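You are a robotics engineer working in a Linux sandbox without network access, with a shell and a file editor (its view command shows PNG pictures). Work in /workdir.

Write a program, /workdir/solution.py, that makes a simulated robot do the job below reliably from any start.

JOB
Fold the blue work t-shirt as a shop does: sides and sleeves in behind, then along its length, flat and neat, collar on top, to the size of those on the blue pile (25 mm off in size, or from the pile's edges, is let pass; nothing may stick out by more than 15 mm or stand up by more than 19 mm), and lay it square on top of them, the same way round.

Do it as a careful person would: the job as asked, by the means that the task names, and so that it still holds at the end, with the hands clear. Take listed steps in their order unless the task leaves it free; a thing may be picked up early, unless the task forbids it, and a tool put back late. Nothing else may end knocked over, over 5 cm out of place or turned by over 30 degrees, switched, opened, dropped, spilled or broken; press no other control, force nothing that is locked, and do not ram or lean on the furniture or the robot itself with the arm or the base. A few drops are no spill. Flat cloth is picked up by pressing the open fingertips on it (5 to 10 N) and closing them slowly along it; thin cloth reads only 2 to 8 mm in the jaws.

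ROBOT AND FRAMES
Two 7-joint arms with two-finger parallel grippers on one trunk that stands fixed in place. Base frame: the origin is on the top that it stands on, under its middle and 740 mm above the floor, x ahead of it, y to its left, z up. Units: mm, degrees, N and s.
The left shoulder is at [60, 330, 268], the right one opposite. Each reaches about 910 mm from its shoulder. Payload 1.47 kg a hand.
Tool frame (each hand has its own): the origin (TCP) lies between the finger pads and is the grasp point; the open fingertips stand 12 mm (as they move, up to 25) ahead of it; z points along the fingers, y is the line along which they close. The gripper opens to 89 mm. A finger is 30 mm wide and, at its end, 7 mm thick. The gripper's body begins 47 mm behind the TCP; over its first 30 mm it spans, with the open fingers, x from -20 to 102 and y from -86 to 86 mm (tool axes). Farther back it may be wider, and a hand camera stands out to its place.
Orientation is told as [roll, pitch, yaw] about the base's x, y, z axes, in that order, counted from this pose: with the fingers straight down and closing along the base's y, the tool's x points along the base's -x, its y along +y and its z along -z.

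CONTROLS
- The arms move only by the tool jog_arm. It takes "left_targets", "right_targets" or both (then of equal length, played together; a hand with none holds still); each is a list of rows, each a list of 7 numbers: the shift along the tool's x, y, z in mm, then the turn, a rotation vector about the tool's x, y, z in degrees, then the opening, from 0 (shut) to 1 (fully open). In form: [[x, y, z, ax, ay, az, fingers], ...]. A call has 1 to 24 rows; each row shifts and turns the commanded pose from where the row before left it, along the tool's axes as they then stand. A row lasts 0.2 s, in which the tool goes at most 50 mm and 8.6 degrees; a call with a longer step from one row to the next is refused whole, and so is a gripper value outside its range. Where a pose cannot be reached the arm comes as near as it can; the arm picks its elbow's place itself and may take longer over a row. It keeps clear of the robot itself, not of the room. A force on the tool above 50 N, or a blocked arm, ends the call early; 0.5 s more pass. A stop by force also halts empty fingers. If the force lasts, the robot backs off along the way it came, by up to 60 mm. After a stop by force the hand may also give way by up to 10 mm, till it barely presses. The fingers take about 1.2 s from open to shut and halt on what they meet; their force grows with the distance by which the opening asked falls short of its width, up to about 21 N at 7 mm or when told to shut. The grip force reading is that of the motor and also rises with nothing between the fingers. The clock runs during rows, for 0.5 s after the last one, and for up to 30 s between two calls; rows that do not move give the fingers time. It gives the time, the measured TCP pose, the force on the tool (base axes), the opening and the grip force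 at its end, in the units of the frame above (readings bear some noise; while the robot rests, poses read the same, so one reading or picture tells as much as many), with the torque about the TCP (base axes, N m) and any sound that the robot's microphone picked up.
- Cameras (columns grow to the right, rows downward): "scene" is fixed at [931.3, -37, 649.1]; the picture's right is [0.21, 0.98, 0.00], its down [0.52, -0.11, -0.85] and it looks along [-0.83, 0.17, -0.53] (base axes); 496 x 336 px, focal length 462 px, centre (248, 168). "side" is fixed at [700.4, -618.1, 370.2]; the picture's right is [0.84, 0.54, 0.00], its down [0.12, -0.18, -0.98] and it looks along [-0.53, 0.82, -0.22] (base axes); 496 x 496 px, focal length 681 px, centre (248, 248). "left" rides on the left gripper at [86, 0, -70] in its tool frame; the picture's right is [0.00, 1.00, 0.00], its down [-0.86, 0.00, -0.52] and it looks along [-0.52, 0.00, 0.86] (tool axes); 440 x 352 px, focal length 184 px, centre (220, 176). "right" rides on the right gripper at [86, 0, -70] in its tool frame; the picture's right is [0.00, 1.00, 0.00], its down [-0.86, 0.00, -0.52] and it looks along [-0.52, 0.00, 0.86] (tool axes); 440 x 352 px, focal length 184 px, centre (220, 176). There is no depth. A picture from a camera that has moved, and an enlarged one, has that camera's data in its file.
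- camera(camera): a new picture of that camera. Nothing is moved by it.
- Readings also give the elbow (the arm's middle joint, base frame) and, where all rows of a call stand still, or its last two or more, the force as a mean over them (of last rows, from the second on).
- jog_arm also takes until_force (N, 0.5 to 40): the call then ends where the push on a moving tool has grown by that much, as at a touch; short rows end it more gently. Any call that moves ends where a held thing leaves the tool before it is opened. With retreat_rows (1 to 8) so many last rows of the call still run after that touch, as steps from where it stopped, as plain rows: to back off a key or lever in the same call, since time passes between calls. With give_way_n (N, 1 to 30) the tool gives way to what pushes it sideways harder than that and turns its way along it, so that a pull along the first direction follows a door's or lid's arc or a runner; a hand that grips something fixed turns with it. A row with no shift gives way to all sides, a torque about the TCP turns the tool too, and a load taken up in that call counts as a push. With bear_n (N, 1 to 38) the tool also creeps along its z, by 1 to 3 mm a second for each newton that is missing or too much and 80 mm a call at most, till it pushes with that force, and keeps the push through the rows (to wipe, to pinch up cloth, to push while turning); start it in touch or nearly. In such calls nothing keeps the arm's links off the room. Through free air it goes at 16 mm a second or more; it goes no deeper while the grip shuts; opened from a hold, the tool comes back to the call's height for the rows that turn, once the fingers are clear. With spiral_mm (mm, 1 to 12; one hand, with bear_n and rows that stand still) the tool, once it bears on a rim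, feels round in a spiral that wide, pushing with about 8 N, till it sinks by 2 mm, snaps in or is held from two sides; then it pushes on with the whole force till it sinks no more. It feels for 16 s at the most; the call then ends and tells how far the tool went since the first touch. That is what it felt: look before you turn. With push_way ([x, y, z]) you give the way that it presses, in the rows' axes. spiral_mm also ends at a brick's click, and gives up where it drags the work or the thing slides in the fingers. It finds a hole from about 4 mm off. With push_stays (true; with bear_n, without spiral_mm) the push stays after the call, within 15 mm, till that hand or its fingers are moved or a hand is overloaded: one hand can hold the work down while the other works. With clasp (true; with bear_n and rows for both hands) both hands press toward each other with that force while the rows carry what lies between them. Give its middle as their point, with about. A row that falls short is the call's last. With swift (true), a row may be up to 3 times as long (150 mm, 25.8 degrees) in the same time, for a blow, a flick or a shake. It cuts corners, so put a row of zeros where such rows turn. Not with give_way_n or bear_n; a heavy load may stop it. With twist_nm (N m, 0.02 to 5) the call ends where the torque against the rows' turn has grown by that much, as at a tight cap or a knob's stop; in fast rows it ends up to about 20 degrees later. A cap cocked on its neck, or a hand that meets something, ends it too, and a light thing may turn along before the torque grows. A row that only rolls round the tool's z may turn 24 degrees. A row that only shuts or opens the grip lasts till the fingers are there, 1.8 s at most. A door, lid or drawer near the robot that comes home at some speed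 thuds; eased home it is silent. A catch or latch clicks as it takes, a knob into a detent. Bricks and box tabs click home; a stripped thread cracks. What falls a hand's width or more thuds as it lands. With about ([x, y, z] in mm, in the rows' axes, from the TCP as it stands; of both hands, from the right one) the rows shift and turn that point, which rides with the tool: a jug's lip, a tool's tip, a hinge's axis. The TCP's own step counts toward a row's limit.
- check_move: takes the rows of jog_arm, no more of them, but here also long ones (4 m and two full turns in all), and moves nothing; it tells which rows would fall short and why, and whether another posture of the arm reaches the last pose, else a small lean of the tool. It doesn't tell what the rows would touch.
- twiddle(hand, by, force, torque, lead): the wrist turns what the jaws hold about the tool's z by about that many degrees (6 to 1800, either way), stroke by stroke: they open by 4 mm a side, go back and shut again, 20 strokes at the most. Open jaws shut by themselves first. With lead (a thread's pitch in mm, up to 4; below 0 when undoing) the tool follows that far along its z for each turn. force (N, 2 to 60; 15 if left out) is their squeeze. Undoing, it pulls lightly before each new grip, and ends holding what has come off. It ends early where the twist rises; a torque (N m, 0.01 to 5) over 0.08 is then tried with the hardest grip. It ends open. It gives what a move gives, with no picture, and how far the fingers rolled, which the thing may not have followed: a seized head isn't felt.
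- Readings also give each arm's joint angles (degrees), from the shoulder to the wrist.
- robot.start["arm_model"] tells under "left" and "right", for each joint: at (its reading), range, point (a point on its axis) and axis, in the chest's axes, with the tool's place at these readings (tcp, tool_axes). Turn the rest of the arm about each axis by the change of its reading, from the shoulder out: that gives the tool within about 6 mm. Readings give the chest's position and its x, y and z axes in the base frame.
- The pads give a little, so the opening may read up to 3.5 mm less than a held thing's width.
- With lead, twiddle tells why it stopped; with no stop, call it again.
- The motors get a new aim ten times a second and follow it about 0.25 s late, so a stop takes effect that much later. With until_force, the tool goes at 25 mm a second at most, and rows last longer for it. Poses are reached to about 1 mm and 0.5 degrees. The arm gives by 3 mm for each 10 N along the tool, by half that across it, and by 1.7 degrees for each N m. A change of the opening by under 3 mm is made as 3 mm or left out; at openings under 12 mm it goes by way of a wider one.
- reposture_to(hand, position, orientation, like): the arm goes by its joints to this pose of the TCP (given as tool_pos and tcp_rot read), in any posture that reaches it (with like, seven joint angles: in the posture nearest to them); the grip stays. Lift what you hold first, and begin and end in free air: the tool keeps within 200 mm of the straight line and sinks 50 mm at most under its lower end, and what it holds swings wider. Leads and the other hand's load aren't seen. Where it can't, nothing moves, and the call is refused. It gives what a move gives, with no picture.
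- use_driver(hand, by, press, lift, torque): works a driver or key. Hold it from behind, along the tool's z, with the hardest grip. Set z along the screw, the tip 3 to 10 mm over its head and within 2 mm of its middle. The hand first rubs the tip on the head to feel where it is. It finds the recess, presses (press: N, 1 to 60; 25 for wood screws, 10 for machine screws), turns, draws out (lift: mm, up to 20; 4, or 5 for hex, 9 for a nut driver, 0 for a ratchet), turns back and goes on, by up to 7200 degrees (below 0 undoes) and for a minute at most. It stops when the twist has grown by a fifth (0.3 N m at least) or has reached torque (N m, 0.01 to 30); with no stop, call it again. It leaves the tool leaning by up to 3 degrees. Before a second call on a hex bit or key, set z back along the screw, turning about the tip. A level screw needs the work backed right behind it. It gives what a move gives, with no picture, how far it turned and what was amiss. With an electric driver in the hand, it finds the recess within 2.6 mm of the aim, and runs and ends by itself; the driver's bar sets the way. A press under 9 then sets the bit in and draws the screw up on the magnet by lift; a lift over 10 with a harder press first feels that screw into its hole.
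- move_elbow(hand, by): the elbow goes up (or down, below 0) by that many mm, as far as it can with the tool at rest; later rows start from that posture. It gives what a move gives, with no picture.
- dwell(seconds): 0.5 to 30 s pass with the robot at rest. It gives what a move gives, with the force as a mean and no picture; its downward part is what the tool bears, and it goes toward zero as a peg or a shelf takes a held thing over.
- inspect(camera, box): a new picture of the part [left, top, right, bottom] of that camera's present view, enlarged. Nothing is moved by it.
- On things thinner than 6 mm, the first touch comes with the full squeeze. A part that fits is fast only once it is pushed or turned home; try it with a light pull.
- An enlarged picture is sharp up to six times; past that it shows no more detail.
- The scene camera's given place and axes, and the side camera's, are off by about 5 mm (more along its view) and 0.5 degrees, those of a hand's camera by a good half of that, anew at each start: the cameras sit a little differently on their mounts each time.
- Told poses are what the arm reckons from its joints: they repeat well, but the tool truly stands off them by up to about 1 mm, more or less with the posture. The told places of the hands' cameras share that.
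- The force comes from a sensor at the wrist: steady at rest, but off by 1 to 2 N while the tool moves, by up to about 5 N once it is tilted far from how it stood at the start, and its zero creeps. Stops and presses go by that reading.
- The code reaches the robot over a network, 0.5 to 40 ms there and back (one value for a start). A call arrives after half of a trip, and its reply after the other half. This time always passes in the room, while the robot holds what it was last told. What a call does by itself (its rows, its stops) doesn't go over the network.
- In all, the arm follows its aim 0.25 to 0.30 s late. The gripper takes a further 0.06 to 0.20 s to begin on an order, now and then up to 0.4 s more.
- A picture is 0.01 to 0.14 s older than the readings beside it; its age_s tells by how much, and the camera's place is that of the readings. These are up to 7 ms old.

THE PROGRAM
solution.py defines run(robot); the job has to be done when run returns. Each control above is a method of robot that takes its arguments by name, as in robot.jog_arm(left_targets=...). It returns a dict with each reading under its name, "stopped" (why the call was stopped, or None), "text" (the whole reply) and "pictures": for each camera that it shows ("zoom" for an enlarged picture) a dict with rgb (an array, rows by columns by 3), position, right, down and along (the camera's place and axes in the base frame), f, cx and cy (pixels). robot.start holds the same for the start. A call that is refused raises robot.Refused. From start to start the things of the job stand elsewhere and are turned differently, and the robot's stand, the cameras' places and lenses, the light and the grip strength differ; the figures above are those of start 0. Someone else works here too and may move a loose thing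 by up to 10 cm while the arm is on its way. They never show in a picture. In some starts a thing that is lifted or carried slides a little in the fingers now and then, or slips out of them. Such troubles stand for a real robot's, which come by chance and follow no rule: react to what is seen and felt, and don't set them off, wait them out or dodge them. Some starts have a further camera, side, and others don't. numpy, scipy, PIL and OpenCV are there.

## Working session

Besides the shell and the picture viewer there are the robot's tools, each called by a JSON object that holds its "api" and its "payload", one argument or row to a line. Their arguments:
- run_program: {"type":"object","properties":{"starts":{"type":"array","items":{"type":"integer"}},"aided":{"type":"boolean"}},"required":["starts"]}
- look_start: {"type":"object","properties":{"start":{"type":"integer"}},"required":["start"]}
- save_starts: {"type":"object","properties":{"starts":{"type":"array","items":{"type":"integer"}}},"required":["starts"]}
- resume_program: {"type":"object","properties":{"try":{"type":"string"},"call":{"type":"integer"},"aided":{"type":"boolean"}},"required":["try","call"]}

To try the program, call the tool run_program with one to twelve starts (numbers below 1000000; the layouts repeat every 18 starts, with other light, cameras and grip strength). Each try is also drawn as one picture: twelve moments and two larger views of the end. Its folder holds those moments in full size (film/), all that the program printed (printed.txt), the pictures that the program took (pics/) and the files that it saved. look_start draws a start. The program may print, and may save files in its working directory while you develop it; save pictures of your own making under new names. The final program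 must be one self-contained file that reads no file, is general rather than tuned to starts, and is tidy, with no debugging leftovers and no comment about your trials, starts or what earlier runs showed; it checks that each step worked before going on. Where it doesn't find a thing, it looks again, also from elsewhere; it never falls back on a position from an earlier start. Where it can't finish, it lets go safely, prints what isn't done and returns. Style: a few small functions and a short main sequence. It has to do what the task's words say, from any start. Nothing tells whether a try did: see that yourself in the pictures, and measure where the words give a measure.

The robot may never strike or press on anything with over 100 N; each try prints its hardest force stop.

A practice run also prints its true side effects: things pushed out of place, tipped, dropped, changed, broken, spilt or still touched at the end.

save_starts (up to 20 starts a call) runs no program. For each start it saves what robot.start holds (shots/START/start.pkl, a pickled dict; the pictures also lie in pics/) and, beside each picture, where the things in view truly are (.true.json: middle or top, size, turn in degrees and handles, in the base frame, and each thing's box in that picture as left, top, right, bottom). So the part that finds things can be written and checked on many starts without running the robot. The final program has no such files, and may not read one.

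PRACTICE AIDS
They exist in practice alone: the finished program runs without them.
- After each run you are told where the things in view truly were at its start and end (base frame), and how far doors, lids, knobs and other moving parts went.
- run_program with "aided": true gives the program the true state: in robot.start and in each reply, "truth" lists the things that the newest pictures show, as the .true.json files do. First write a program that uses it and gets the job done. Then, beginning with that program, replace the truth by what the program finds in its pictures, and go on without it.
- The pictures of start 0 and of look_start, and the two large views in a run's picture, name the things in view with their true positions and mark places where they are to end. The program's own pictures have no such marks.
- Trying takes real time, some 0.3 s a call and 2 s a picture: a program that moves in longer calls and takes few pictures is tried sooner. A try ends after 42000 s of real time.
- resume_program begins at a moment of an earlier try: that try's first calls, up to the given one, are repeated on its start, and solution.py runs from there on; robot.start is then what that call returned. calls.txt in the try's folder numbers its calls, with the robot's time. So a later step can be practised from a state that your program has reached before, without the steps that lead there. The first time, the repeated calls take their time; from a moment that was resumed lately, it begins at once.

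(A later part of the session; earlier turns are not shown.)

```bash
cd /workdir/dev; cat fake.py t1.py t2.py scan.py v.py lib.py show.sh; ls ../runs/016_start7 ../runs/016_start7/pics | head -150
```

```text
"""kinematic stand-in for the robot"""
import sys; sys.path.insert(0,'/workdir/dev')
from lib import Kin,ori,rpy,Rot,np,pickle,UV
B=Rot.from_euler('z',45,degrees=True).as_matrix()
def segd(a,b,c,d):
    t=np.linspace(0,1,9)[:,None]; P=a+(b-a)*t; e=d-c
    s=np.clip(((P-c)@e)/max(e@e,1e-9),0,1)[:,None]
    return np.linalg.norm(P-(c+e*s),axis=1).min()
def caps(k,q,g):
    p,R,P,A=k.fk(q); w=28+30*g
    off=P[4]-A[4]*((P[4]-P[3])@A[4])
    base=P[0]*[1,1,0]
    return {'col':(base,P[0],63),'sho':(P[1],P[1]-75*A[1],55),'up':(P[1]+.45*(P[2]-P[1]),P[2],52),'up2':(P[1]-85*A[1],P[1]+.5*(P[2]-P[1])-60*A[1],40),'elb':(P[3],P[3]+75*A[3],48),'f2':(P[4]+60*A[5],P[4]+60*A[5]+110*A[4],35),
      'fore':(off,P[4],48),'wri':(P[4]-25*A[5],P[4]+25*A[5],45),'w2':(P[4],P[6],42),'hand':(P[6],p-80*R[:,2],45),
      'body':(p-55*R[:,2]-w*R[:,1],p-55*R[:,2]+w*R[:,1],25),'cam':(p-75*R[:,2],p-75*R[:,2]+88*R[:,0],24),'fing':(p-30*R[:,2],p+12*R[:,2],16)}
POLE=B@[-14,28,0]
class Fake:
    class Refused(Exception): pass
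    def __init__(s,n,verbose=True):
        s.start=pickle.load(open(f'/workdir/shots/{n}/start.pkl','rb')); s.n=n
        s.k={h:Kin(s.start,h) for h in ('left','right')}
        s.q={h:np.array(s.start[h+'_joint angles']) for h in s.k}; s.g={h:1. for h in s.k}
        s.cmd={h:s.k[h].fk(s.q[h])[:2] for h in s.k}; s.t=0; s.verbose=verbose; s.calls=0; s.tag=''; s.worst={}; s.hist=[]
        import json,glob
        T={}
        for f in glob.glob(f'/workdir/shots/{n}/pics/*.true.json'):
            for t in json.load(open(f))['things']: T[(t['name'],tuple(t['centre']))]=t
        s.start['truth']=list(T.values()); s.reset()
    def reset(s): s.m={'wall':(1e9,''),'back':(1e9,''),'arms':(1e9,''),'self':(1e9,''),'pole':(1e9,''),'lim':(1e9,''),'short':(0,'')}
    def low(s,k,v,t):
        if v<s.m[k][0]: s.m[k]=(v,t)
    def check(s):
        C={h:caps(s.k[h],s.q[h],s.g[h]) for h in s.k}
        s.hist.append((s.tag,{h:s.q[h].copy() for h in s.k},dict(s.g)))
        for n,(a,b,r) in C['left'].items(): s.low('wall',425-max(UV(a)[1],UV(b)[1])-r,n)
        for n,(a,b,r) in C['right'].items(): s.low('back',450+min(UV(a)[0],UV(b)[0])-r,n)
        for n,(a,b,r) in C['left'].items():
            for n2,(c,d,r2) in C['right'].items():
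                if np.linalg.norm(a+b-c-d)<900: s.low('arms',segd(a,b,c,d)-r-r2,f'L{n}-R{n2}')
        for h in C:
            for n in ('wri','w2','hand','body','cam','fing'):
                for n2 in ('col','sho','up'):
                    a,b,r=C[h][n]; c,d,r2=C[h][n2]; s.low('self',segd(a,b,c,d)-r-r2,f'{h[0]} {n}-{n2}')
            for n,(a,b,r) in C[h].items():
                s.low('pole',min(segd(a,b,POLE,POLE+[0,0,50])-55,segd(a,b,POLE,POLE+[0,0,900])-20)-r,f'{h[0]} {n}')
            d=np.minimum(s.q[h]-s.k[h].lim[:,0],s.k[h].lim[:,1]-s.q[h]); s.low('lim',d.min(),f'{h[0]} J{d.argmin()+1}')
    def reply(s,name):
        s.calls+=1; r={'stopped':None,'time':round(s.t,1),'text':'','pictures':{},'truth':s.start['truth']}
        for h in s.k:
            p,R,P,A=s.k[h].fk(s.q[h])
            r.update({h+'_tool_pos':p,h+'_tcp_rot':rpy(R),h+'_gripper_width':max(3.2,s.g[h]*88.9),h+'_wrist_force':[0,0,0],h+'_joint angles':s.q[h].round(1).tolist(),h+'_elbow':P[3],h+'_grasp_force':0})
        if name:
            bad={k:v for k,v in s.m.items() if v[0]<{'wall':30,'back':0,'arms':35,'self':12,'pole':8,'lim':5,'short':-3}[k]}
            for k,v in s.m.items():
                if v[0]<s.worst.get(k,(1e9,))[0]: s.worst[k]=(round(v[0]),v[1],s.tag)
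            if s.verbose>1 or (s.verbose and bad):
                print(f'{s.calls:3d} {s.t:5.1f} {s.tag:10s}',*[f"{h[0]}{np.round(B.T@r[h+'_tool_pos']).astype(int).tolist()} q{np.round(s.q[h]).astype(int).tolist()}" for h in s.k],*[f'!{k} {v[0]:.0f} {v[1]}' for k,v in bad.items()])
        s.reset(); return r
    def jog_arm(s,left_targets=None,right_targets=None,**kw):
        T={h:t for h,t in (('left',left_targets),('right',right_targets)) if t}
        n=len(next(iter(T.values()))); assert 1<=n<=24 and all(len(t)==n for t in T.values())
        f=3 if kw.get('swift') else 1
        for i in range(n):
            for h,t in T.items():
                r=np.array(t[i]); assert np.linalg.norm(r[:3])<=50*f and np.linalg.norm(r[3:6])<=8.6*f and 0<=r[6]<=1,r
                for _ in range(2):
                    p,R=s.cmd[h]; s.cmd[h]=(p+R@r[:3]/2,R)
                    R2=R@Rot.from_rotvec(r[3:6]*(_+1)/2,degrees=True).as_matrix()
                    s.q[h],ok=s.k[h].ik(s.cmd[h][0],R2,s.q[h],25,0)
                s.cmd[h]=(s.cmd[h][0],R2); s.g[h]=r[6]
                s.low('short',-np.linalg.norm(s.k[h].fk(s.q[h])[0]-s.cmd[h][0]),h)
            s.check()
        s.t+=.2*n+.5+(2.3 if 'bear_n' in kw else 0)
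        for h in T: s.cmd[h]=s.k[h].fk(s.q[h])[:2]
        return s.reply('jog')
    def reposture_to(s,hand,position,orientation,like):
        s.q[hand],ok=s.k[hand].ik(np.array(position),ori(*orientation),like,200); assert ok
        s.cmd[hand]=s.k[hand].fk(s.q[hand])[:2]; s.t+=2.2; s.check(); return s.reply('rep')
    def move_elbow(s,hand,by):
        k=s.k[hand]; p,R=s.cmd[hand]; q=s.q[hand]; z0=k.fk(q)[2][3][2]; q0=q.copy()
        for it in range(150):
            pc,Rc,P,A=k.fk(q); J=np.vstack([np.cross(A,pc-P).T/250,A.T]); n=np.linalg.svd(J)[2][-1]
            g=sum(n[i]*np.cross(A[i],P[3]-P[i])[2] for i in range(3))*np.sign(by)
            q2,ok=k.ik(p,R,q+np.sign(g)*n*3,20,0)
            z=k.fk(q2)[2][3][2]
            if not ok or (z-P[3][2])*np.sign(by)<0.6 or abs(z-z0)>abs(by): break
            q=q2; s.q[hand]=q
            if it%4==0: s.check()
        s.check(); s.t+=1+np.abs(q-q0).max()/60; return s.reply('elbow')
    def dwell(s,seconds): s.t+=seconds; return s.reply('')
    def camera(s,camera):
        r=s.reply('')
        if camera in s.k:
            p,R=s.k[camera].fk(s.q[camera])[:2]
            pic={'position':p+R@[86,0,-70],'right':R@[0,1,0],'down':R@[-.857,0,-.516],'along':R@[-.516,0,.857],'f':184,'cx':220,'cy':176,'rgb':np.zeros((352,440,3),np.uint8)}
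        else: pic=s.start['pictures'][camera]
        r['pictures']={camera:pic}; return r
    def inspect(s,camera,box):
        r=s.camera(camera); r['pictures']={'zoom':r['pictures'][camera]}; return r
import sys; sys.path.insert(0,'/workdir/dev')
from fake import Fake
G={}; exec(open('/workdir/solution.py').read(),G)
for n in map(int,sys.argv[2:]):
    f=Fake(n,int(sys.argv[1])); print('start',n)
    try: G['run'](f)
    except Exception as e:
        import traceback; traceback.print_exc()
    print(round(f.t),f.worst)
"""t2.py verbosity run call : runs solution.py on the fake from a logged moment"""
import sys,re; sys.path.insert(0,'/workdir/dev')
from fake import Fake,np
G={}; exec(open('/workdir/solution.py').read(),G)
run=sys.argv[2]; f=Fake(int(run.split('start')[1])%18,int(sys.argv[1]))
l=[l for l in open(f'/workdir/runs/{run}/log.txt') if l.startswith(sys.argv[3]+' ')][0]
for h,q,w in zip(('left','right'),re.findall(r'q(\[[^]]*\])',l),re.findall(r'\] w([\d.]+)',l)):
    f.q[h]=np.array(eval(q),float); f.cmd[h]=f.k[h].fk(f.q[h])[:2]; f.g[h]=float(w)/88.9
f.start={**f.start,**{k:v for k,v in f.reply('').items() if k!='pictures'}}
G['run'](f); print(round(f.t),f.worst)
import sys,re,itertools; sys.path.insert(0,'/workdir/dev')
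from fake import Fake,np
def trial(run,call,**kw):
    G={}; exec(open('/workdir/solution.py').read(),G); G['V'].update(kw)
    f=Fake(int(run.split('start')[1])%18,0)
    l=[l for l in open(f'/workdir/runs/{run}/log.txt') if l.startswith(f'{call} ')][0]
    for h,q,w in zip(('left','right'),re.findall(r'q(\[[^]]*\])',l),re.findall(r'\] w([\d.]+)',l)):
        f.q[h]=np.array(eval(q),float); f.cmd[h]=f.k[h].fk(f.q[h])[:2]; f.g[h]=float(w)/88.9
    f.start={**f.start,**{k:v for k,v in f.reply('').items() if k!='pictures'}}
    G['run'](f); print(kw,{k:f.worst[k] for k in ('arms','wall','pole','short','lim')})
import sys,glob,json,os; sys.path.insert(0,'/workdir/dev')
from lib import *
def runs(): return sorted(glob.glob('/workdir/runs/*'),key=lambda s:int(s.split('/')[-1].split('_')[0]))
def last(): return runs()[-1]
def rd(n): return [r for r in runs() if int(r.split('/')[-1].split('_')[0])==int(n)][0]
def load(f):
    d={k:(np.array(v) if isinstance(v,list) else v) for k,v in json.load(open(f[:-4]+'.json')).items()}
    d['rgb']=np.array(Image.open(f).convert('RGB')); d['name']=os.path.basename(f)[:-4]; return d
def pics(run,first=1):
    return [load(f) for f in sorted(glob.glob(run+'/pics/*.png')) if int(os.path.basename(f)[:3])>=first]
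def sheet(ims,n=3,w=520,out='/workdir/dev/o.png',gain=1.25,names=None,asp=0.8):
    h=int(w*asp); T=[]
    for i,im in enumerate(ims):
        s=min(w/im.shape[1],h/im.shape[0]); t=np.zeros((h,w,3),np.uint8)
        r=cv2.resize(im,(int(im.shape[1]*s),int(im.shape[0]*s)),interpolation=cv2.INTER_AREA if s<1 else cv2.INTER_CUBIC); t[:r.shape[0],:r.shape[1]]=np.clip(r*float(gain),0,255)
        cv2.putText(t,names[i] if names else str(i),(4,16),0,0.5,(255,255,0),1); T.append(t)
    while len(T)%n: T.append(np.zeros_like(T[0]))
    Image.fromarray(np.vstack([np.hstack(T[i:i+n]) for i in range(0,len(T),n)])).save(out)
if __name__=='__main__':
    n=int(sys.argv[1]) if len(sys.argv)>1 else 3; w=int(sys.argv[2]) if len(sys.argv)>2 else 440
    p=pics(rd(sys.argv[3]) if len(sys.argv)>3 else last())
    sheet([q['rgb'] for q in p],n,w,names=[q['name'] for q in p])
def finger_mask(shape,opening=0.3):
    m=np.ones(shape[:2],np.uint8)
    m[312:]=0
    return m
def comp(ps,u=(-180,760),v=(-420,200),res=2,z=2):
    U,V=np.meshgrid(np.arange(u[0],u[1],res),np.arange(v[1],v[0],-res)); P=np.stack([(U-V)*S2,(U+V)*S2,np.full(U.shape,z)],-1)
    out=np.zeros(U.shape+(3,),np.uint8); best=np.full(U.shape,-1e9)
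    for p in ps:
        uv=np.nan_to_num(project(p,P),nan=-99).astype(np.float32)-.5
        im=cv2.remap(p['rgb'],uv[...,0],uv[...,1],cv2.INTER_CUBIC); f=im.astype(float)
        ok=(uv[...,0]>0)&(uv[...,0]<p['rgb'].shape[1]-1)&(uv[...,1]>0)&(uv[...,1]<p['rgb'].shape[0]*.88)
        blue=(f[...,2]-f[...,0])/(f.sum(-1)+30)>.1
        sc=np.where(ok,-np.linalg.norm(P-p['position'],axis=-1)-600*((uv[...,1]>200)&(np.abs(uv[...,0]-220)<150)&~blue),-1e8)
        k=sc>best; out[k]=im[k]; best[k]=sc[k]
    return out
def stage(run,S,pick,n=3,w=600,u=(-180,760),v=(-420,200),z=2,gain=1.2):
    ims=[]
    for s in S:
        P=pics(f'/workdir/runs/{run:03d}_start{s}'); L=[p for p in P if 'left' in p['name']]; R=[p for p in P if 'right' in p['name']]
        res=(u[1]-u[0])/w
        try: ims.append(grid_uv(comp(pick(L,R,P),u,v,res,z),u,v,res,200))
        except IndexError: ims.append(np.zeros((10,10,3),np.uint8))
    sheet(ims,n,w,names=[str(s) for s in S],asp=(v[1]-v[0])/(u[1]-u[0]),gain=gain)
PILES={0:(699,-64,0),1:(771,-83,9),2:(785,-115,2),3:(797,-101,2),4:(713,-97,3),5:(784,-33,-9),6:(794,-86,18),7:(785,-112,-6),8:(783,-107,-1),9:(801,-135,5),10:(776,-104,-9),11:(769,-88,-6),13:(794,-46,-2),14:(776,-94,2),15:(776,-54,1),16:(690,-65,16),17:(769,-37,0)}
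def pileview(p,s,z,res=.8,half=(220,250),box=True):
    u,v,rot=PILES[s%18] if np.isscalar(s) else s; a=np.radians(rot)
    X,Y=np.meshgrid(np.arange(-half[0],half[0],res),np.arange(half[1],-half[1],-res))
    U=u+X*np.cos(a)-Y*np.sin(a); V=v+X*np.sin(a)+Y*np.cos(a)
    uv=np.nan_to_num(project(p,np.stack([(U-V)*S2,(U+V)*S2,np.full(U.shape,z)],-1)),nan=-99).astype(np.float32)-.5
    im=cv2.remap(p['rgb'],uv[...,0],uv[...,1],cv2.INTER_CUBIC)
    if box:
        c=lambda x,y:(int((x+half[0])/res),int((half[1]-y)/res))
        cv2.rectangle(im,c(-143,186),c(143,-186),(255,255,0),1); cv2.rectangle(im,c(-168,211),c(168,-211),(255,80,80),1); cv2.rectangle(im,c(-118,161),c(118,-161),(255,80,80),1)
    return im
import numpy as np, cv2, pickle
from scipy.spatial.transform import Rotation as Rot
from PIL import Image
DOWN=np.diag([-1.,1.,-1.])
HANDS=('left','right')
def ori(roll=0,pitch=0,yaw=0):
    return Rot.from_euler('xyz',[roll,pitch,yaw],degrees=True).as_matrix()@DOWN
def rpy(R):
    return Rot.from_matrix(R@DOWN).as_euler('xyz',degrees=True)
class Arms:
    def __init__(s,robot):
        s.r=robot; s.last=robot.start; s.grip={h:min(1,robot.start[h+'_gripper_width']/88.9) for h in HANDS}
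        s.n=0
    def pose(s,h):
        return np.array(s.last[h+'_tool_pos'],float), ori(*s.last[h+'_tcp_rot'])
    def take(s,rep):
        s.n+=1
        if 'left_tool_pos' in rep: s.last=rep
        if rep.get('stopped'): print('STOP',rep['stopped'])
        return rep
    def path(s,left=None,right=None,step=45,turn=8,**kw):
        """left/right: lists of (p,R,grip) of equal length"""
        ways={h:w for h,w in (('left',left),('right',right)) if w}
        cur={h:(*s.pose(h),s.grip[h]) for h in ways}
        rows={h:[] for h in ways}
        for i in range(len(next(iter(ways.values())))):
            n=1; seg={}
            for h,w in ways.items():
                p0,R0,g0=cur[h]; p,R,g=w[i]
                p=p0 if p is None else np.array(p,float); R=R0 if R is None else R; g=g0 if g is None else g
                rv=Rot.from_matrix(R0.T@R).as_rotvec(degrees=True)
                n=max(n,int(np.ceil(np.linalg.norm(p-p0)/step)),int(np.ceil(np.linalg.norm(rv)/turn)))
                seg[h]=(p0,R0,g0,p,R,g,rv)
            for h,(p0,R0,g0,p,R,g,rv) in seg.items():
                for k in range(n):
                    Rk=R0@Rot.from_rotvec(rv*k/n,degrees=True).as_matrix()
                    rows[h].append([*(Rk.T@(p-p0)/n),*(rv/n),g0+(g-g0)*(k+1)/n])
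                cur[h]=(p,R,g)
        N=len(next(iter(rows.values())))
        for a in range(0,N,24):
            rep=s.take(s.r.jog_arm(**{h+'_targets':[[float(x) for x in r] for r in rows[h][a:a+24]] for h in rows},**kw))
            for h in rows: s.grip[h]=rows[h][a:a+24][-1][6]
            if rep.get('stopped'): break
        return rep
    def go(s,left=None,right=None,**kw):
        return s.path([left] if left else None,[right] if right else None,**kw)
    def pic(s,cam):
        rep=s.take(s.r.camera(camera=cam)); return rep['pictures'][cam]
    def show(s,tag=''):
        l=s.last
        print(tag,'n',s.n,'t',l['time'],*[f"\n   {h}: {l[h+'_tool_pos']} {l[h+'_tcp_rot']} F{l[h+'_wrist_force']} w{l[h+'_gripper_width']} g{l[h+'_grasp_force']} q{l[h+'_joint angles']}" for h in HANDS])
def project(pic,P):
    d=np.asarray(P,float)-pic['position']
    z=d@pic['along']
    z=np.where(z<1,np.nan,z)
    return np.stack([pic['cx']+pic['f']*(d@pic['right'])/z,pic['cy']+pic['f']*(d@pic['down'])/z],-1)
def backproject(pic,uv,z=0):
    uv=np.asarray(uv,float)
    d=pic['along']+((uv[...,:1]-pic['cx'])*pic['right']+(uv[...,1:]-pic['cy'])*pic['down'])/pic['f']
    return pic['position']+d*((z-pic['position'][2])/d[...,2:])
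def ortho(pic,z=0,x=(-500,1000),y=(-600,1100),res=2):
    """rows: x decreasing (ahead is up), cols: y decreasing (left is left)"""
    X,Y=np.meshgrid(np.arange(x[1],x[0],-res),np.arange(y[1],y[0],-res),indexing='ij')
    uv=np.nan_to_num(project(pic,np.stack([X,Y,np.full(X.shape,z)],-1)),nan=-99).astype(np.float32)-0.5
    return cv2.remap(pic['rgb'],uv[...,0],uv[...,1],cv2.INTER_CUBIC)
def grid(im,x=(-500,1000),y=(-600,1100),res=2,step=100):
    im=im.copy()
    for v in range(int(np.ceil(x[0]/step))*step,x[1],step):
        r=int((x[1]-v)/res); im[r:r+1,::4]=(255,255,0); cv2.putText(im,str(v),(2,r-2),0,0.4,(255,255,0),1)
    for v in range(int(np.ceil(y[0]/step))*step,y[1],step):
        c=int((y[1]-v)/res); im[::4,c:c+1]=(255,255,0); cv2.putText(im,str(v),(c+2,12),0,0.4,(255,255,0),1)
    return im
class Kin:
    def __init__(s,start,h):
        m=start['arm_model'][h]; c=np.array(start['chest position'])
        s.q0=np.array(m['at']); s.lim=np.array(m['range']); s.pt=np.array(m['point'])+c; s.ax=np.array(m['axis']); s.ax/=np.linalg.norm(s.ax,axis=1)[:,None]
        s.tcp=np.array(m['tcp'])+c; s.R=np.array(m['tool_axes']).T
    def fk(s,q):
        R=np.eye(3); t=np.zeros(3); P=[];A=[]
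        for i in range(7):
            P.append(R@s.pt[i]+t); A.append(R@s.ax[i])
            Ri=cv2.Rodrigues(s.ax[i]*np.radians(q[i]-s.q0[i]))[0]
            t=R@(s.pt[i]-Ri@s.pt[i])+t; R=R@Ri
        return R@s.tcp+t,R@s.R,np.array(P),np.array(A)
    def ik(s,p,R,q,it=60,margin=4):
        q=np.array(q,float)
        for k in range(it):
            pc,Rc,P,A=s.fk(q)
            e=np.r_[(p-pc)/250,cv2.Rodrigues(R@Rc.T)[0].ravel()]
            if np.linalg.norm(e)<2e-3: return q,True
            J=np.vstack([np.cross(A,pc-P).T/250,A.T])
            free=np.ones(7)
            for _ in range(2):
                Jw=J*free
                d=np.degrees(Jw.T@np.linalg.solve(Jw@Jw.T+2e-3*np.eye(6),e))
                free=free*~(((q+d<s.lim[:,0]+margin)&(d<0))|((q+d>s.lim[:,1]-margin)&(d>0)))
            d*=min(1,20/max(1e-9,np.abs(d).max()))
            q=np.clip(q+d,s.lim[:,0]+margin,s.lim[:,1]-margin)
        return q,False
SH={'left':np.array([60.,330,268]),'right':np.array([60.,-330,268])}
def azim(h,p): d=np.array(p)-SH[h]; return np.degrees(np.arctan2(d[1],d[0]))
def aim(az,tilt=0,spin=0):
    return ori(0,tilt,az+180)@Rot.from_euler('z',spin,degrees=True).as_matrix()
def repost(a,h,p,R,like=None):
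    k=Kin(a.r.start,h)
    if like is None:
        az=azim(h,p); like=[az*(-1 if h=='left' else 1),0,0,90,0,90,0]
    q,ok=k.ik(np.array(p,float),R,like,200)
    rep=a.take(a.r.reposture_to(hand=h,position=[float(x) for x in p],orientation=[float(x) for x in rpy(R)],like=[float(x) for x in q]))
    return rep
def zoom(a,cam,box):
    return a.take(a.r.inspect(camera=cam,box=[int(b) for b in box]))['pictures']['zoom']
def truth(a):
    for t in a.last.get('truth',[]) or []:
        if 'work' in t['name']: return t
def rows(a,h,rs,**kw):
    rep=a.take(a.r.jog_arm(**{h+'_targets':[[float(x) for x in r] for r in rs]},**kw)); a.grip[h]=rs[-1][6]; return rep
def pinch(a,h,xy,R,op=0.5,z=45,f=7,verbose=False):
    a.go(**{h:([xy[0],xy[1],110],R,op)})
    a.go(**{h:([xy[0],xy[1],z],R,op)})
    rows(a,h,[[0,0,0,0,0,0,op]]*6,bear_n=f)
    if verbose: a.show('pressed'); print(a.last['text'][-600:])
    rows(a,h,[[0,0,0,0,0,0,g] for g in np.linspace(op,0,11)[1:]]+[[0,0,0,0,0,0,0]]*2,bear_n=f)
    if verbose: a.show('closed'); print(a.last['text'][-600:])
def lookat(pos,target,up=(0,0,1)):
    """tool pose whose camera is at pos and looks at target, with picture-up = up"""
    al=np.array(target,float)-pos; al/=np.linalg.norm(al)
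    r=np.cross(al,up); r/=np.linalg.norm(r); d=np.cross(al,r)
    C=np.array([[0,1,0],[-0.857,0,-0.516],[-0.516,0,0.857]]).T
    R=np.array([r,d,al]).T@C.T
    R=Rot.from_matrix(R).as_matrix()
    return np.array(pos)-R@[86,0,-70],R
S2=2**-0.5
def W(u,v,z=0): return np.array([(u-v)*S2,(u+v)*S2,z])
def UV(p): p=np.asarray(p,float); return np.stack([(p[...,0]+p[...,1])*S2,(p[...,1]-p[...,0])*S2],-1)
def hold(az,lean_az=0,lean=0):
    """fingers down, tool x toward azimuth az; then fingers leaned toward lean_az"""
    t=np.radians(lean_az)
    return Rot.from_rotvec(np.array([np.sin(t),-np.cos(t),0])*lean,degrees=True).as_matrix()@ori(0,0,az+180)
def heapmap(t):
    ref=np.array([[306,-102],[327,81],[339,0],[133,-120],[102,93],[444,310]],float)
    cur=np.array([c[:2] for c in t['own_corners']]+[t['neck'][:2],t['corners'][0][:2]])
    A=ref-ref.mean(0); B=cur-cur.mean(0)
    th=np.arctan2((A[:,0]*B[:,1]-A[:,1]*B[:,0]).sum(),(A*B).sum())
    M=np.array([[np.cos(th),-np.sin(th)],[np.sin(th),np.cos(th)]])
    return (lambda p:M@(np.array(p,float)-ref.mean(0))+cur.mean(0)),np.degrees(th)
def pinch(a,h,xy,R,op=0.42,z=33,f=7,above=100):
    a.path(**{h:[([xy[0],xy[1],above],R,op),([xy[0],xy[1],z],R,op)]})
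    rows(a,h,[[0,0,0,0,0,0,op]]+[[0,0,0,0,0,0,g] for g in np.linspace(op,0,7)[1:]],bear_n=f)
    print('pinch',h,a.last['time'],a.last[h+'_tool_pos'],a.last[h+'_gripper_width'],a.last[h+'_wrist_force'])
def tr(a,tag=''):
    t=truth(a)
    if t: print(tag,'T uv',[[*np.round(UV(c)).astype(int).tolist(),int(c[2])] for c in t['own_corners']+[t['neck']]],'top',t['top_z'],'open',t['lies_open'])
def brief(a,tag=''):
    l=a.last
    print(tag,'t',l['time'],*[f"| {h[0]} {np.round(UV(l[h+'_tool_pos'])).astype(int).tolist()} z{l[h+'_tool_pos'][2]:.0f} F{l[h+'_wrist_force']} w{l[h+'_gripper_width']}" for h in HANDS],*[k for k in l if 'reach' in k])
def ortho_uv(pic,z=0,u=(-200,1000),v=(-450,450),res=2):
    U,V=np.meshgrid(np.arange(u[0],u[1],res),np.arange(v[1],v[0],-res))
    uv=np.nan_to_num(project(pic,np.stack([(U-V)*S2,(U+V)*S2,np.full(U.shape,z)],-1)),nan=-99).astype(np.float32)-0.5
    return cv2.remap(pic['rgb'],uv[...,0],uv[...,1],cv2.INTER_CUBIC)
def grid_uv(im,u=(-200,1000),v=(-450,450),res=2,step=100):
    im=im.copy()
    for t in range(int(np.ceil(v[0]/step))*step,v[1],step):
        r=int((v[1]-t)/res); im[r:r+1,::4]=(255,255,0); cv2.putText(im,str(t),(2,r-2),0,0.4,(255,255,0),1)
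    for t in range(int(np.ceil(u[0]/step))*step,u[1],step):
        c=int((t-u[0])/res); im[::4,c:c+1]=(255,255,0); cv2.putText(im,str(t),(c+2,12),0,0.4,(255,255,0),1)
    return im
def chk(a,h,way):
    p0,R0=a.pose(h); rs=[]
    for p,R,g in way:
        rs.append([float(x) for x in (*(R0.T@(p-p0)),*Rot.from_matrix(R0.T@R).as_rotvec(degrees=True),g)]); p0,R0=p,R
    return a.r.check_move(**{h+'_targets':rs})
def pinch(a,h,xy,R,op=0.40,z=31,f=7,above=100,n=3):
    a.path(**{h:[([xy[0],xy[1],above],R,op),([xy[0],xy[1],z],R,op)]}); t=a.last['time']
    rows(a,h,[[0,0,0,0,0,0,op]]+[[0,0,0,0,0,0,g] for g in np.linspace(op,0,n+1)[1:]],bear_n=f)
    print('pinch',h,round(a.last['time']-t,1),'s z',a.last[h+'_tool_pos'][2],'w',a.last[h+'_gripper_width'])
def work(rep): return [x for x in rep['truth'] if 'work' in x['name']][0]
cd /workdir; date; r=$(ls -d runs/* | tail -1); sed -E 's/q\[[^]]*\]//g' $r/log.txt | cut -c1-250; cd dev; python3 v.py ${1:-4} ${2:-490}
../runs/016_start7:
calls.txt
film
film.png
log.txt
pics
printed.txt
solution.py

../runs/016_start7/pics:
087_scene.json
087_scene.png
090_right.json
090_right.png
098_scene.json
098_scene.png
099_side.json
099_side.png
101_scene.json
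101_scene.png
102_side.json
102_side.png
108_left.json
108_left.png
110_zoom.json
110_zoom.png
112_zoom.json
112_zoom.png
115_zoom.json
115_zoom.png
117_zoom.json
117_zoom.png
```

View /workdir/start0/pics/000_scene.png

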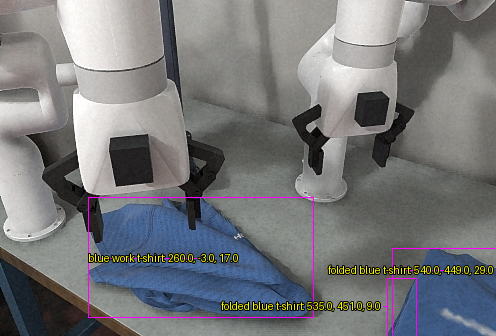

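```bash
cd /workdir/dev; python3 v.py 4 490 15; cp o.png o1.png; python3 v.py 4 490 16; cp o.png o2.png; sed -E 's/q\[[^]]*\]//g' ../runs/016_start7/log.txt | cut -c1-220; nproc; free -g
```

```text
{'s': 220, 'rh': 3, 'il': 68, 'ir': 70, 'll': -20, 'lr': 12, 'jaws': 0.6, 'force': 8, 'n': 5, 'dten': 2, 'dten2': 5, 'swl': 25, 'swr': 22, 'drag': [30, -100], 'y1': -72, 'leans': (15, 58), 'inr': 4, 'inl': 0, 'phi': 0, '
1 D pinch t96.0 r2 |l [630, -47, 305] F[0.8, -0.5, -1.1] w26.8  |r [223, -52, 109] F[0.1, -0.2, -0.3] w26.0  
2 D pinch t97.5 r3 |l [376, -175, 111] F[-0.8, 0.4, -0.2] w26.8  |r [223, -52, 110] F[-0.0, -0.3, -0.3] w26.0  
3 D pinch t99.9 r20 |l [278, -174, 8] F[-0.8, -0.1, 1.2] w53.6  |r [242, -52, 8] F[0.4, -0.1, -0.2] w53.2  
4 D pinch t104.4 r98 |l [277, -175, 8] F[-1.6, 0.8, 9.5] w8.0  |r [244, -52, 6] F[-0.8, -0.8, 8.9] w6.8  
5 D drag t105.6 r120 |l [312, -272, 8] F[-1.0, 2.1, 6.5] w7.6  |r [272, -153, 7] F[-0.1, 0.8, 3.2] w6.4  
   pic scene [[-21, -163, 2], [30, -305, 2], [435, -56, 11], [468, -177, 1], [564, -78, 2]] top 37.0 open 0.46
7 D regrip t106.8 r141 |l [312, -272, 9] F[-1.3, 1.8, 6.3] w7.6  |r [271, -153, 7] F[0.1, 0.4, 3.6] w23.2  
8 D regrip t108.5 r169 |l [312, -272, 9] F[-1.4, 1.8, 6.1] w7.6  |r [273, -156, 16] F[-0.6, 0.1, 2.1] w23.6  
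   pic right [[-21, -163, 2], [30, -305, 2], [435, -56, 11], [469, -177, 1], [564, -78, 2]] top 37.0 open 0.46
10 D regrip t109.9 r193 |l [312, -272, 9] F[-1.3, 1.8, 6.1] w7.6  |r [274, -156, 16] F[-0.3, -0.1, 2.4] w6.8  
11 D regrip t112.0 r228 |l [312, -272, 10] F[-0.4, 0.4, 0.4] w22.4  |r [274, -156, 16] F[-0.3, -0.1, 2.5] w6.8  
12 D regrip t113.5 r254 |l [313, -276, 8] F[1.3, 0.6, 11.0] w22.8  |r [274, -156, 16] F[-0.1, -0.3, 2.4] w6.8  
13 D regrip t115.1 r281 |l [313, -276, 8] F[0.2, 0.8, 10.7] w7.2  |r [274, -156, 16] F[-0.4, -0.1, 2.2] w6.8  
14 D lift t118.0 r327 |l [527, -151, 396] F[-0.1, -0.6, -1.0] w6.4  |r [399, -131, 398] F[0.1, 0.1, -2.2] w6.4  
   pic scene [[387, -135, 68], [524, -144, 91], [428, -110, 161], [404, -144, 159], [496, -107, 75]] top 422.0 open 0.07
   pic side [[387, -136, 68], [524, -142, 91], [428, -110, 161], [404, -144, 159], [496, -107, 75]] top 422.0 open 0.07
phi 13.0 [[489, 483, 503, 542, 585], [622, 602, 598, 606, 615]]
17 D over t121.2 r370 |l [789, 77, 403] F[0.1, -0.6, -1.6] w6.4  |r [664, 63, 374] F[-0.1, -0.1, -2.4] w6.4  
   pic scene [[740, 71, 51], [823, 68, 99], [743, 115, 152], [717, 69, 142], [805, 94, 80]] top 433.0 open 0.08
   pic side [[740, 74, 51], [823, 68, 99], [743, 115, 152], [717, 71, 142], [806, 96, 80]] top 433.0 open 0.08
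20 D drape t124.3 r420 |l [833, -266, 58] F[0.3, 0.7, 1.3] w6.8  |r [702, -250, 62] F[0.0, 1.7, 3.0] w6.8  
21 D off t127.1 r469 |l [833, -266, 57] F[-0.1, -0.6, -0.1] w26.8  |r [703, -250, 63] F[0.2, -0.5, -1.3] w26.4  
22 D off t129.1 r488 |l [810, -299, 146] F[-0.1, -0.5, -0.7] w26.8  |r [678, -285, 145] F[0.2, -0.1, -1.8] w26.8  
23 D off t131.1 r490 |l [763, -119, 305] F[0.6, -0.6, -1.0] w88.8  |r [401, -330, 200] F[0.1, 0.1, -1.0] w88.8  
   pic left [[725, 40, 53], [835, 6, 43], [753, -22, 70], [713, -28, 50], [806, 45, 41]] top 94.0 open 0.26
25 D off t132.5 r491 |l [694, -190, 174] F[0.8, -0.4, -0.8] w88.8  |r [400, -330, 201] F[-0.0, -0.3, -1.0] w88.8  
   pic left [[725, 40, 53], [835, 6, 43], [753, -22, 70], [713, -28, 50], [806, 45, 41]] top 94.0 open 0.26
27 D off t134.4 r493 |l [833, -190, 176] F[0.6, -0.9, -0.9] w88.8  |r [400, -330, 200] F[0.0, 0.0, -1.1] w88.8  
   pic left [[725, 40, 53], [835, 6, 43], [753, -22, 70], [713, -28, 50], [806, 45, 41]] top 94.0 open 0.26
29 D off t136.4 r494 |l [834, -70, 174] F[0.7, -0.7, -0.9] w88.8  |r [400, -330, 201] F[0.3, -0.1, -1.0] w88.8  
   pic left [[725, 40, 53], [835, 6, 43], [753, -22, 70], [713, -28, 50], [806, 45, 41]] top 94.0 open 0.26
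31 D off t138.4 r496 |l [694, -69, 174] F[0.8, -0.8, -1.2] w88.8  |r [400, -330, 200] F[-0.1, -0.2, -1.1] w88.8  
   pic left [[725, 40, 53], [835, 6, 43], [753, -22, 70], [713, -28, 50], [806, 45, 41]] top 94.0 open 0.26
2
               total        used        free      shared  buff/cache   available
Mem:               3           0           3           0           0           3
Swap:              0           0           0
```

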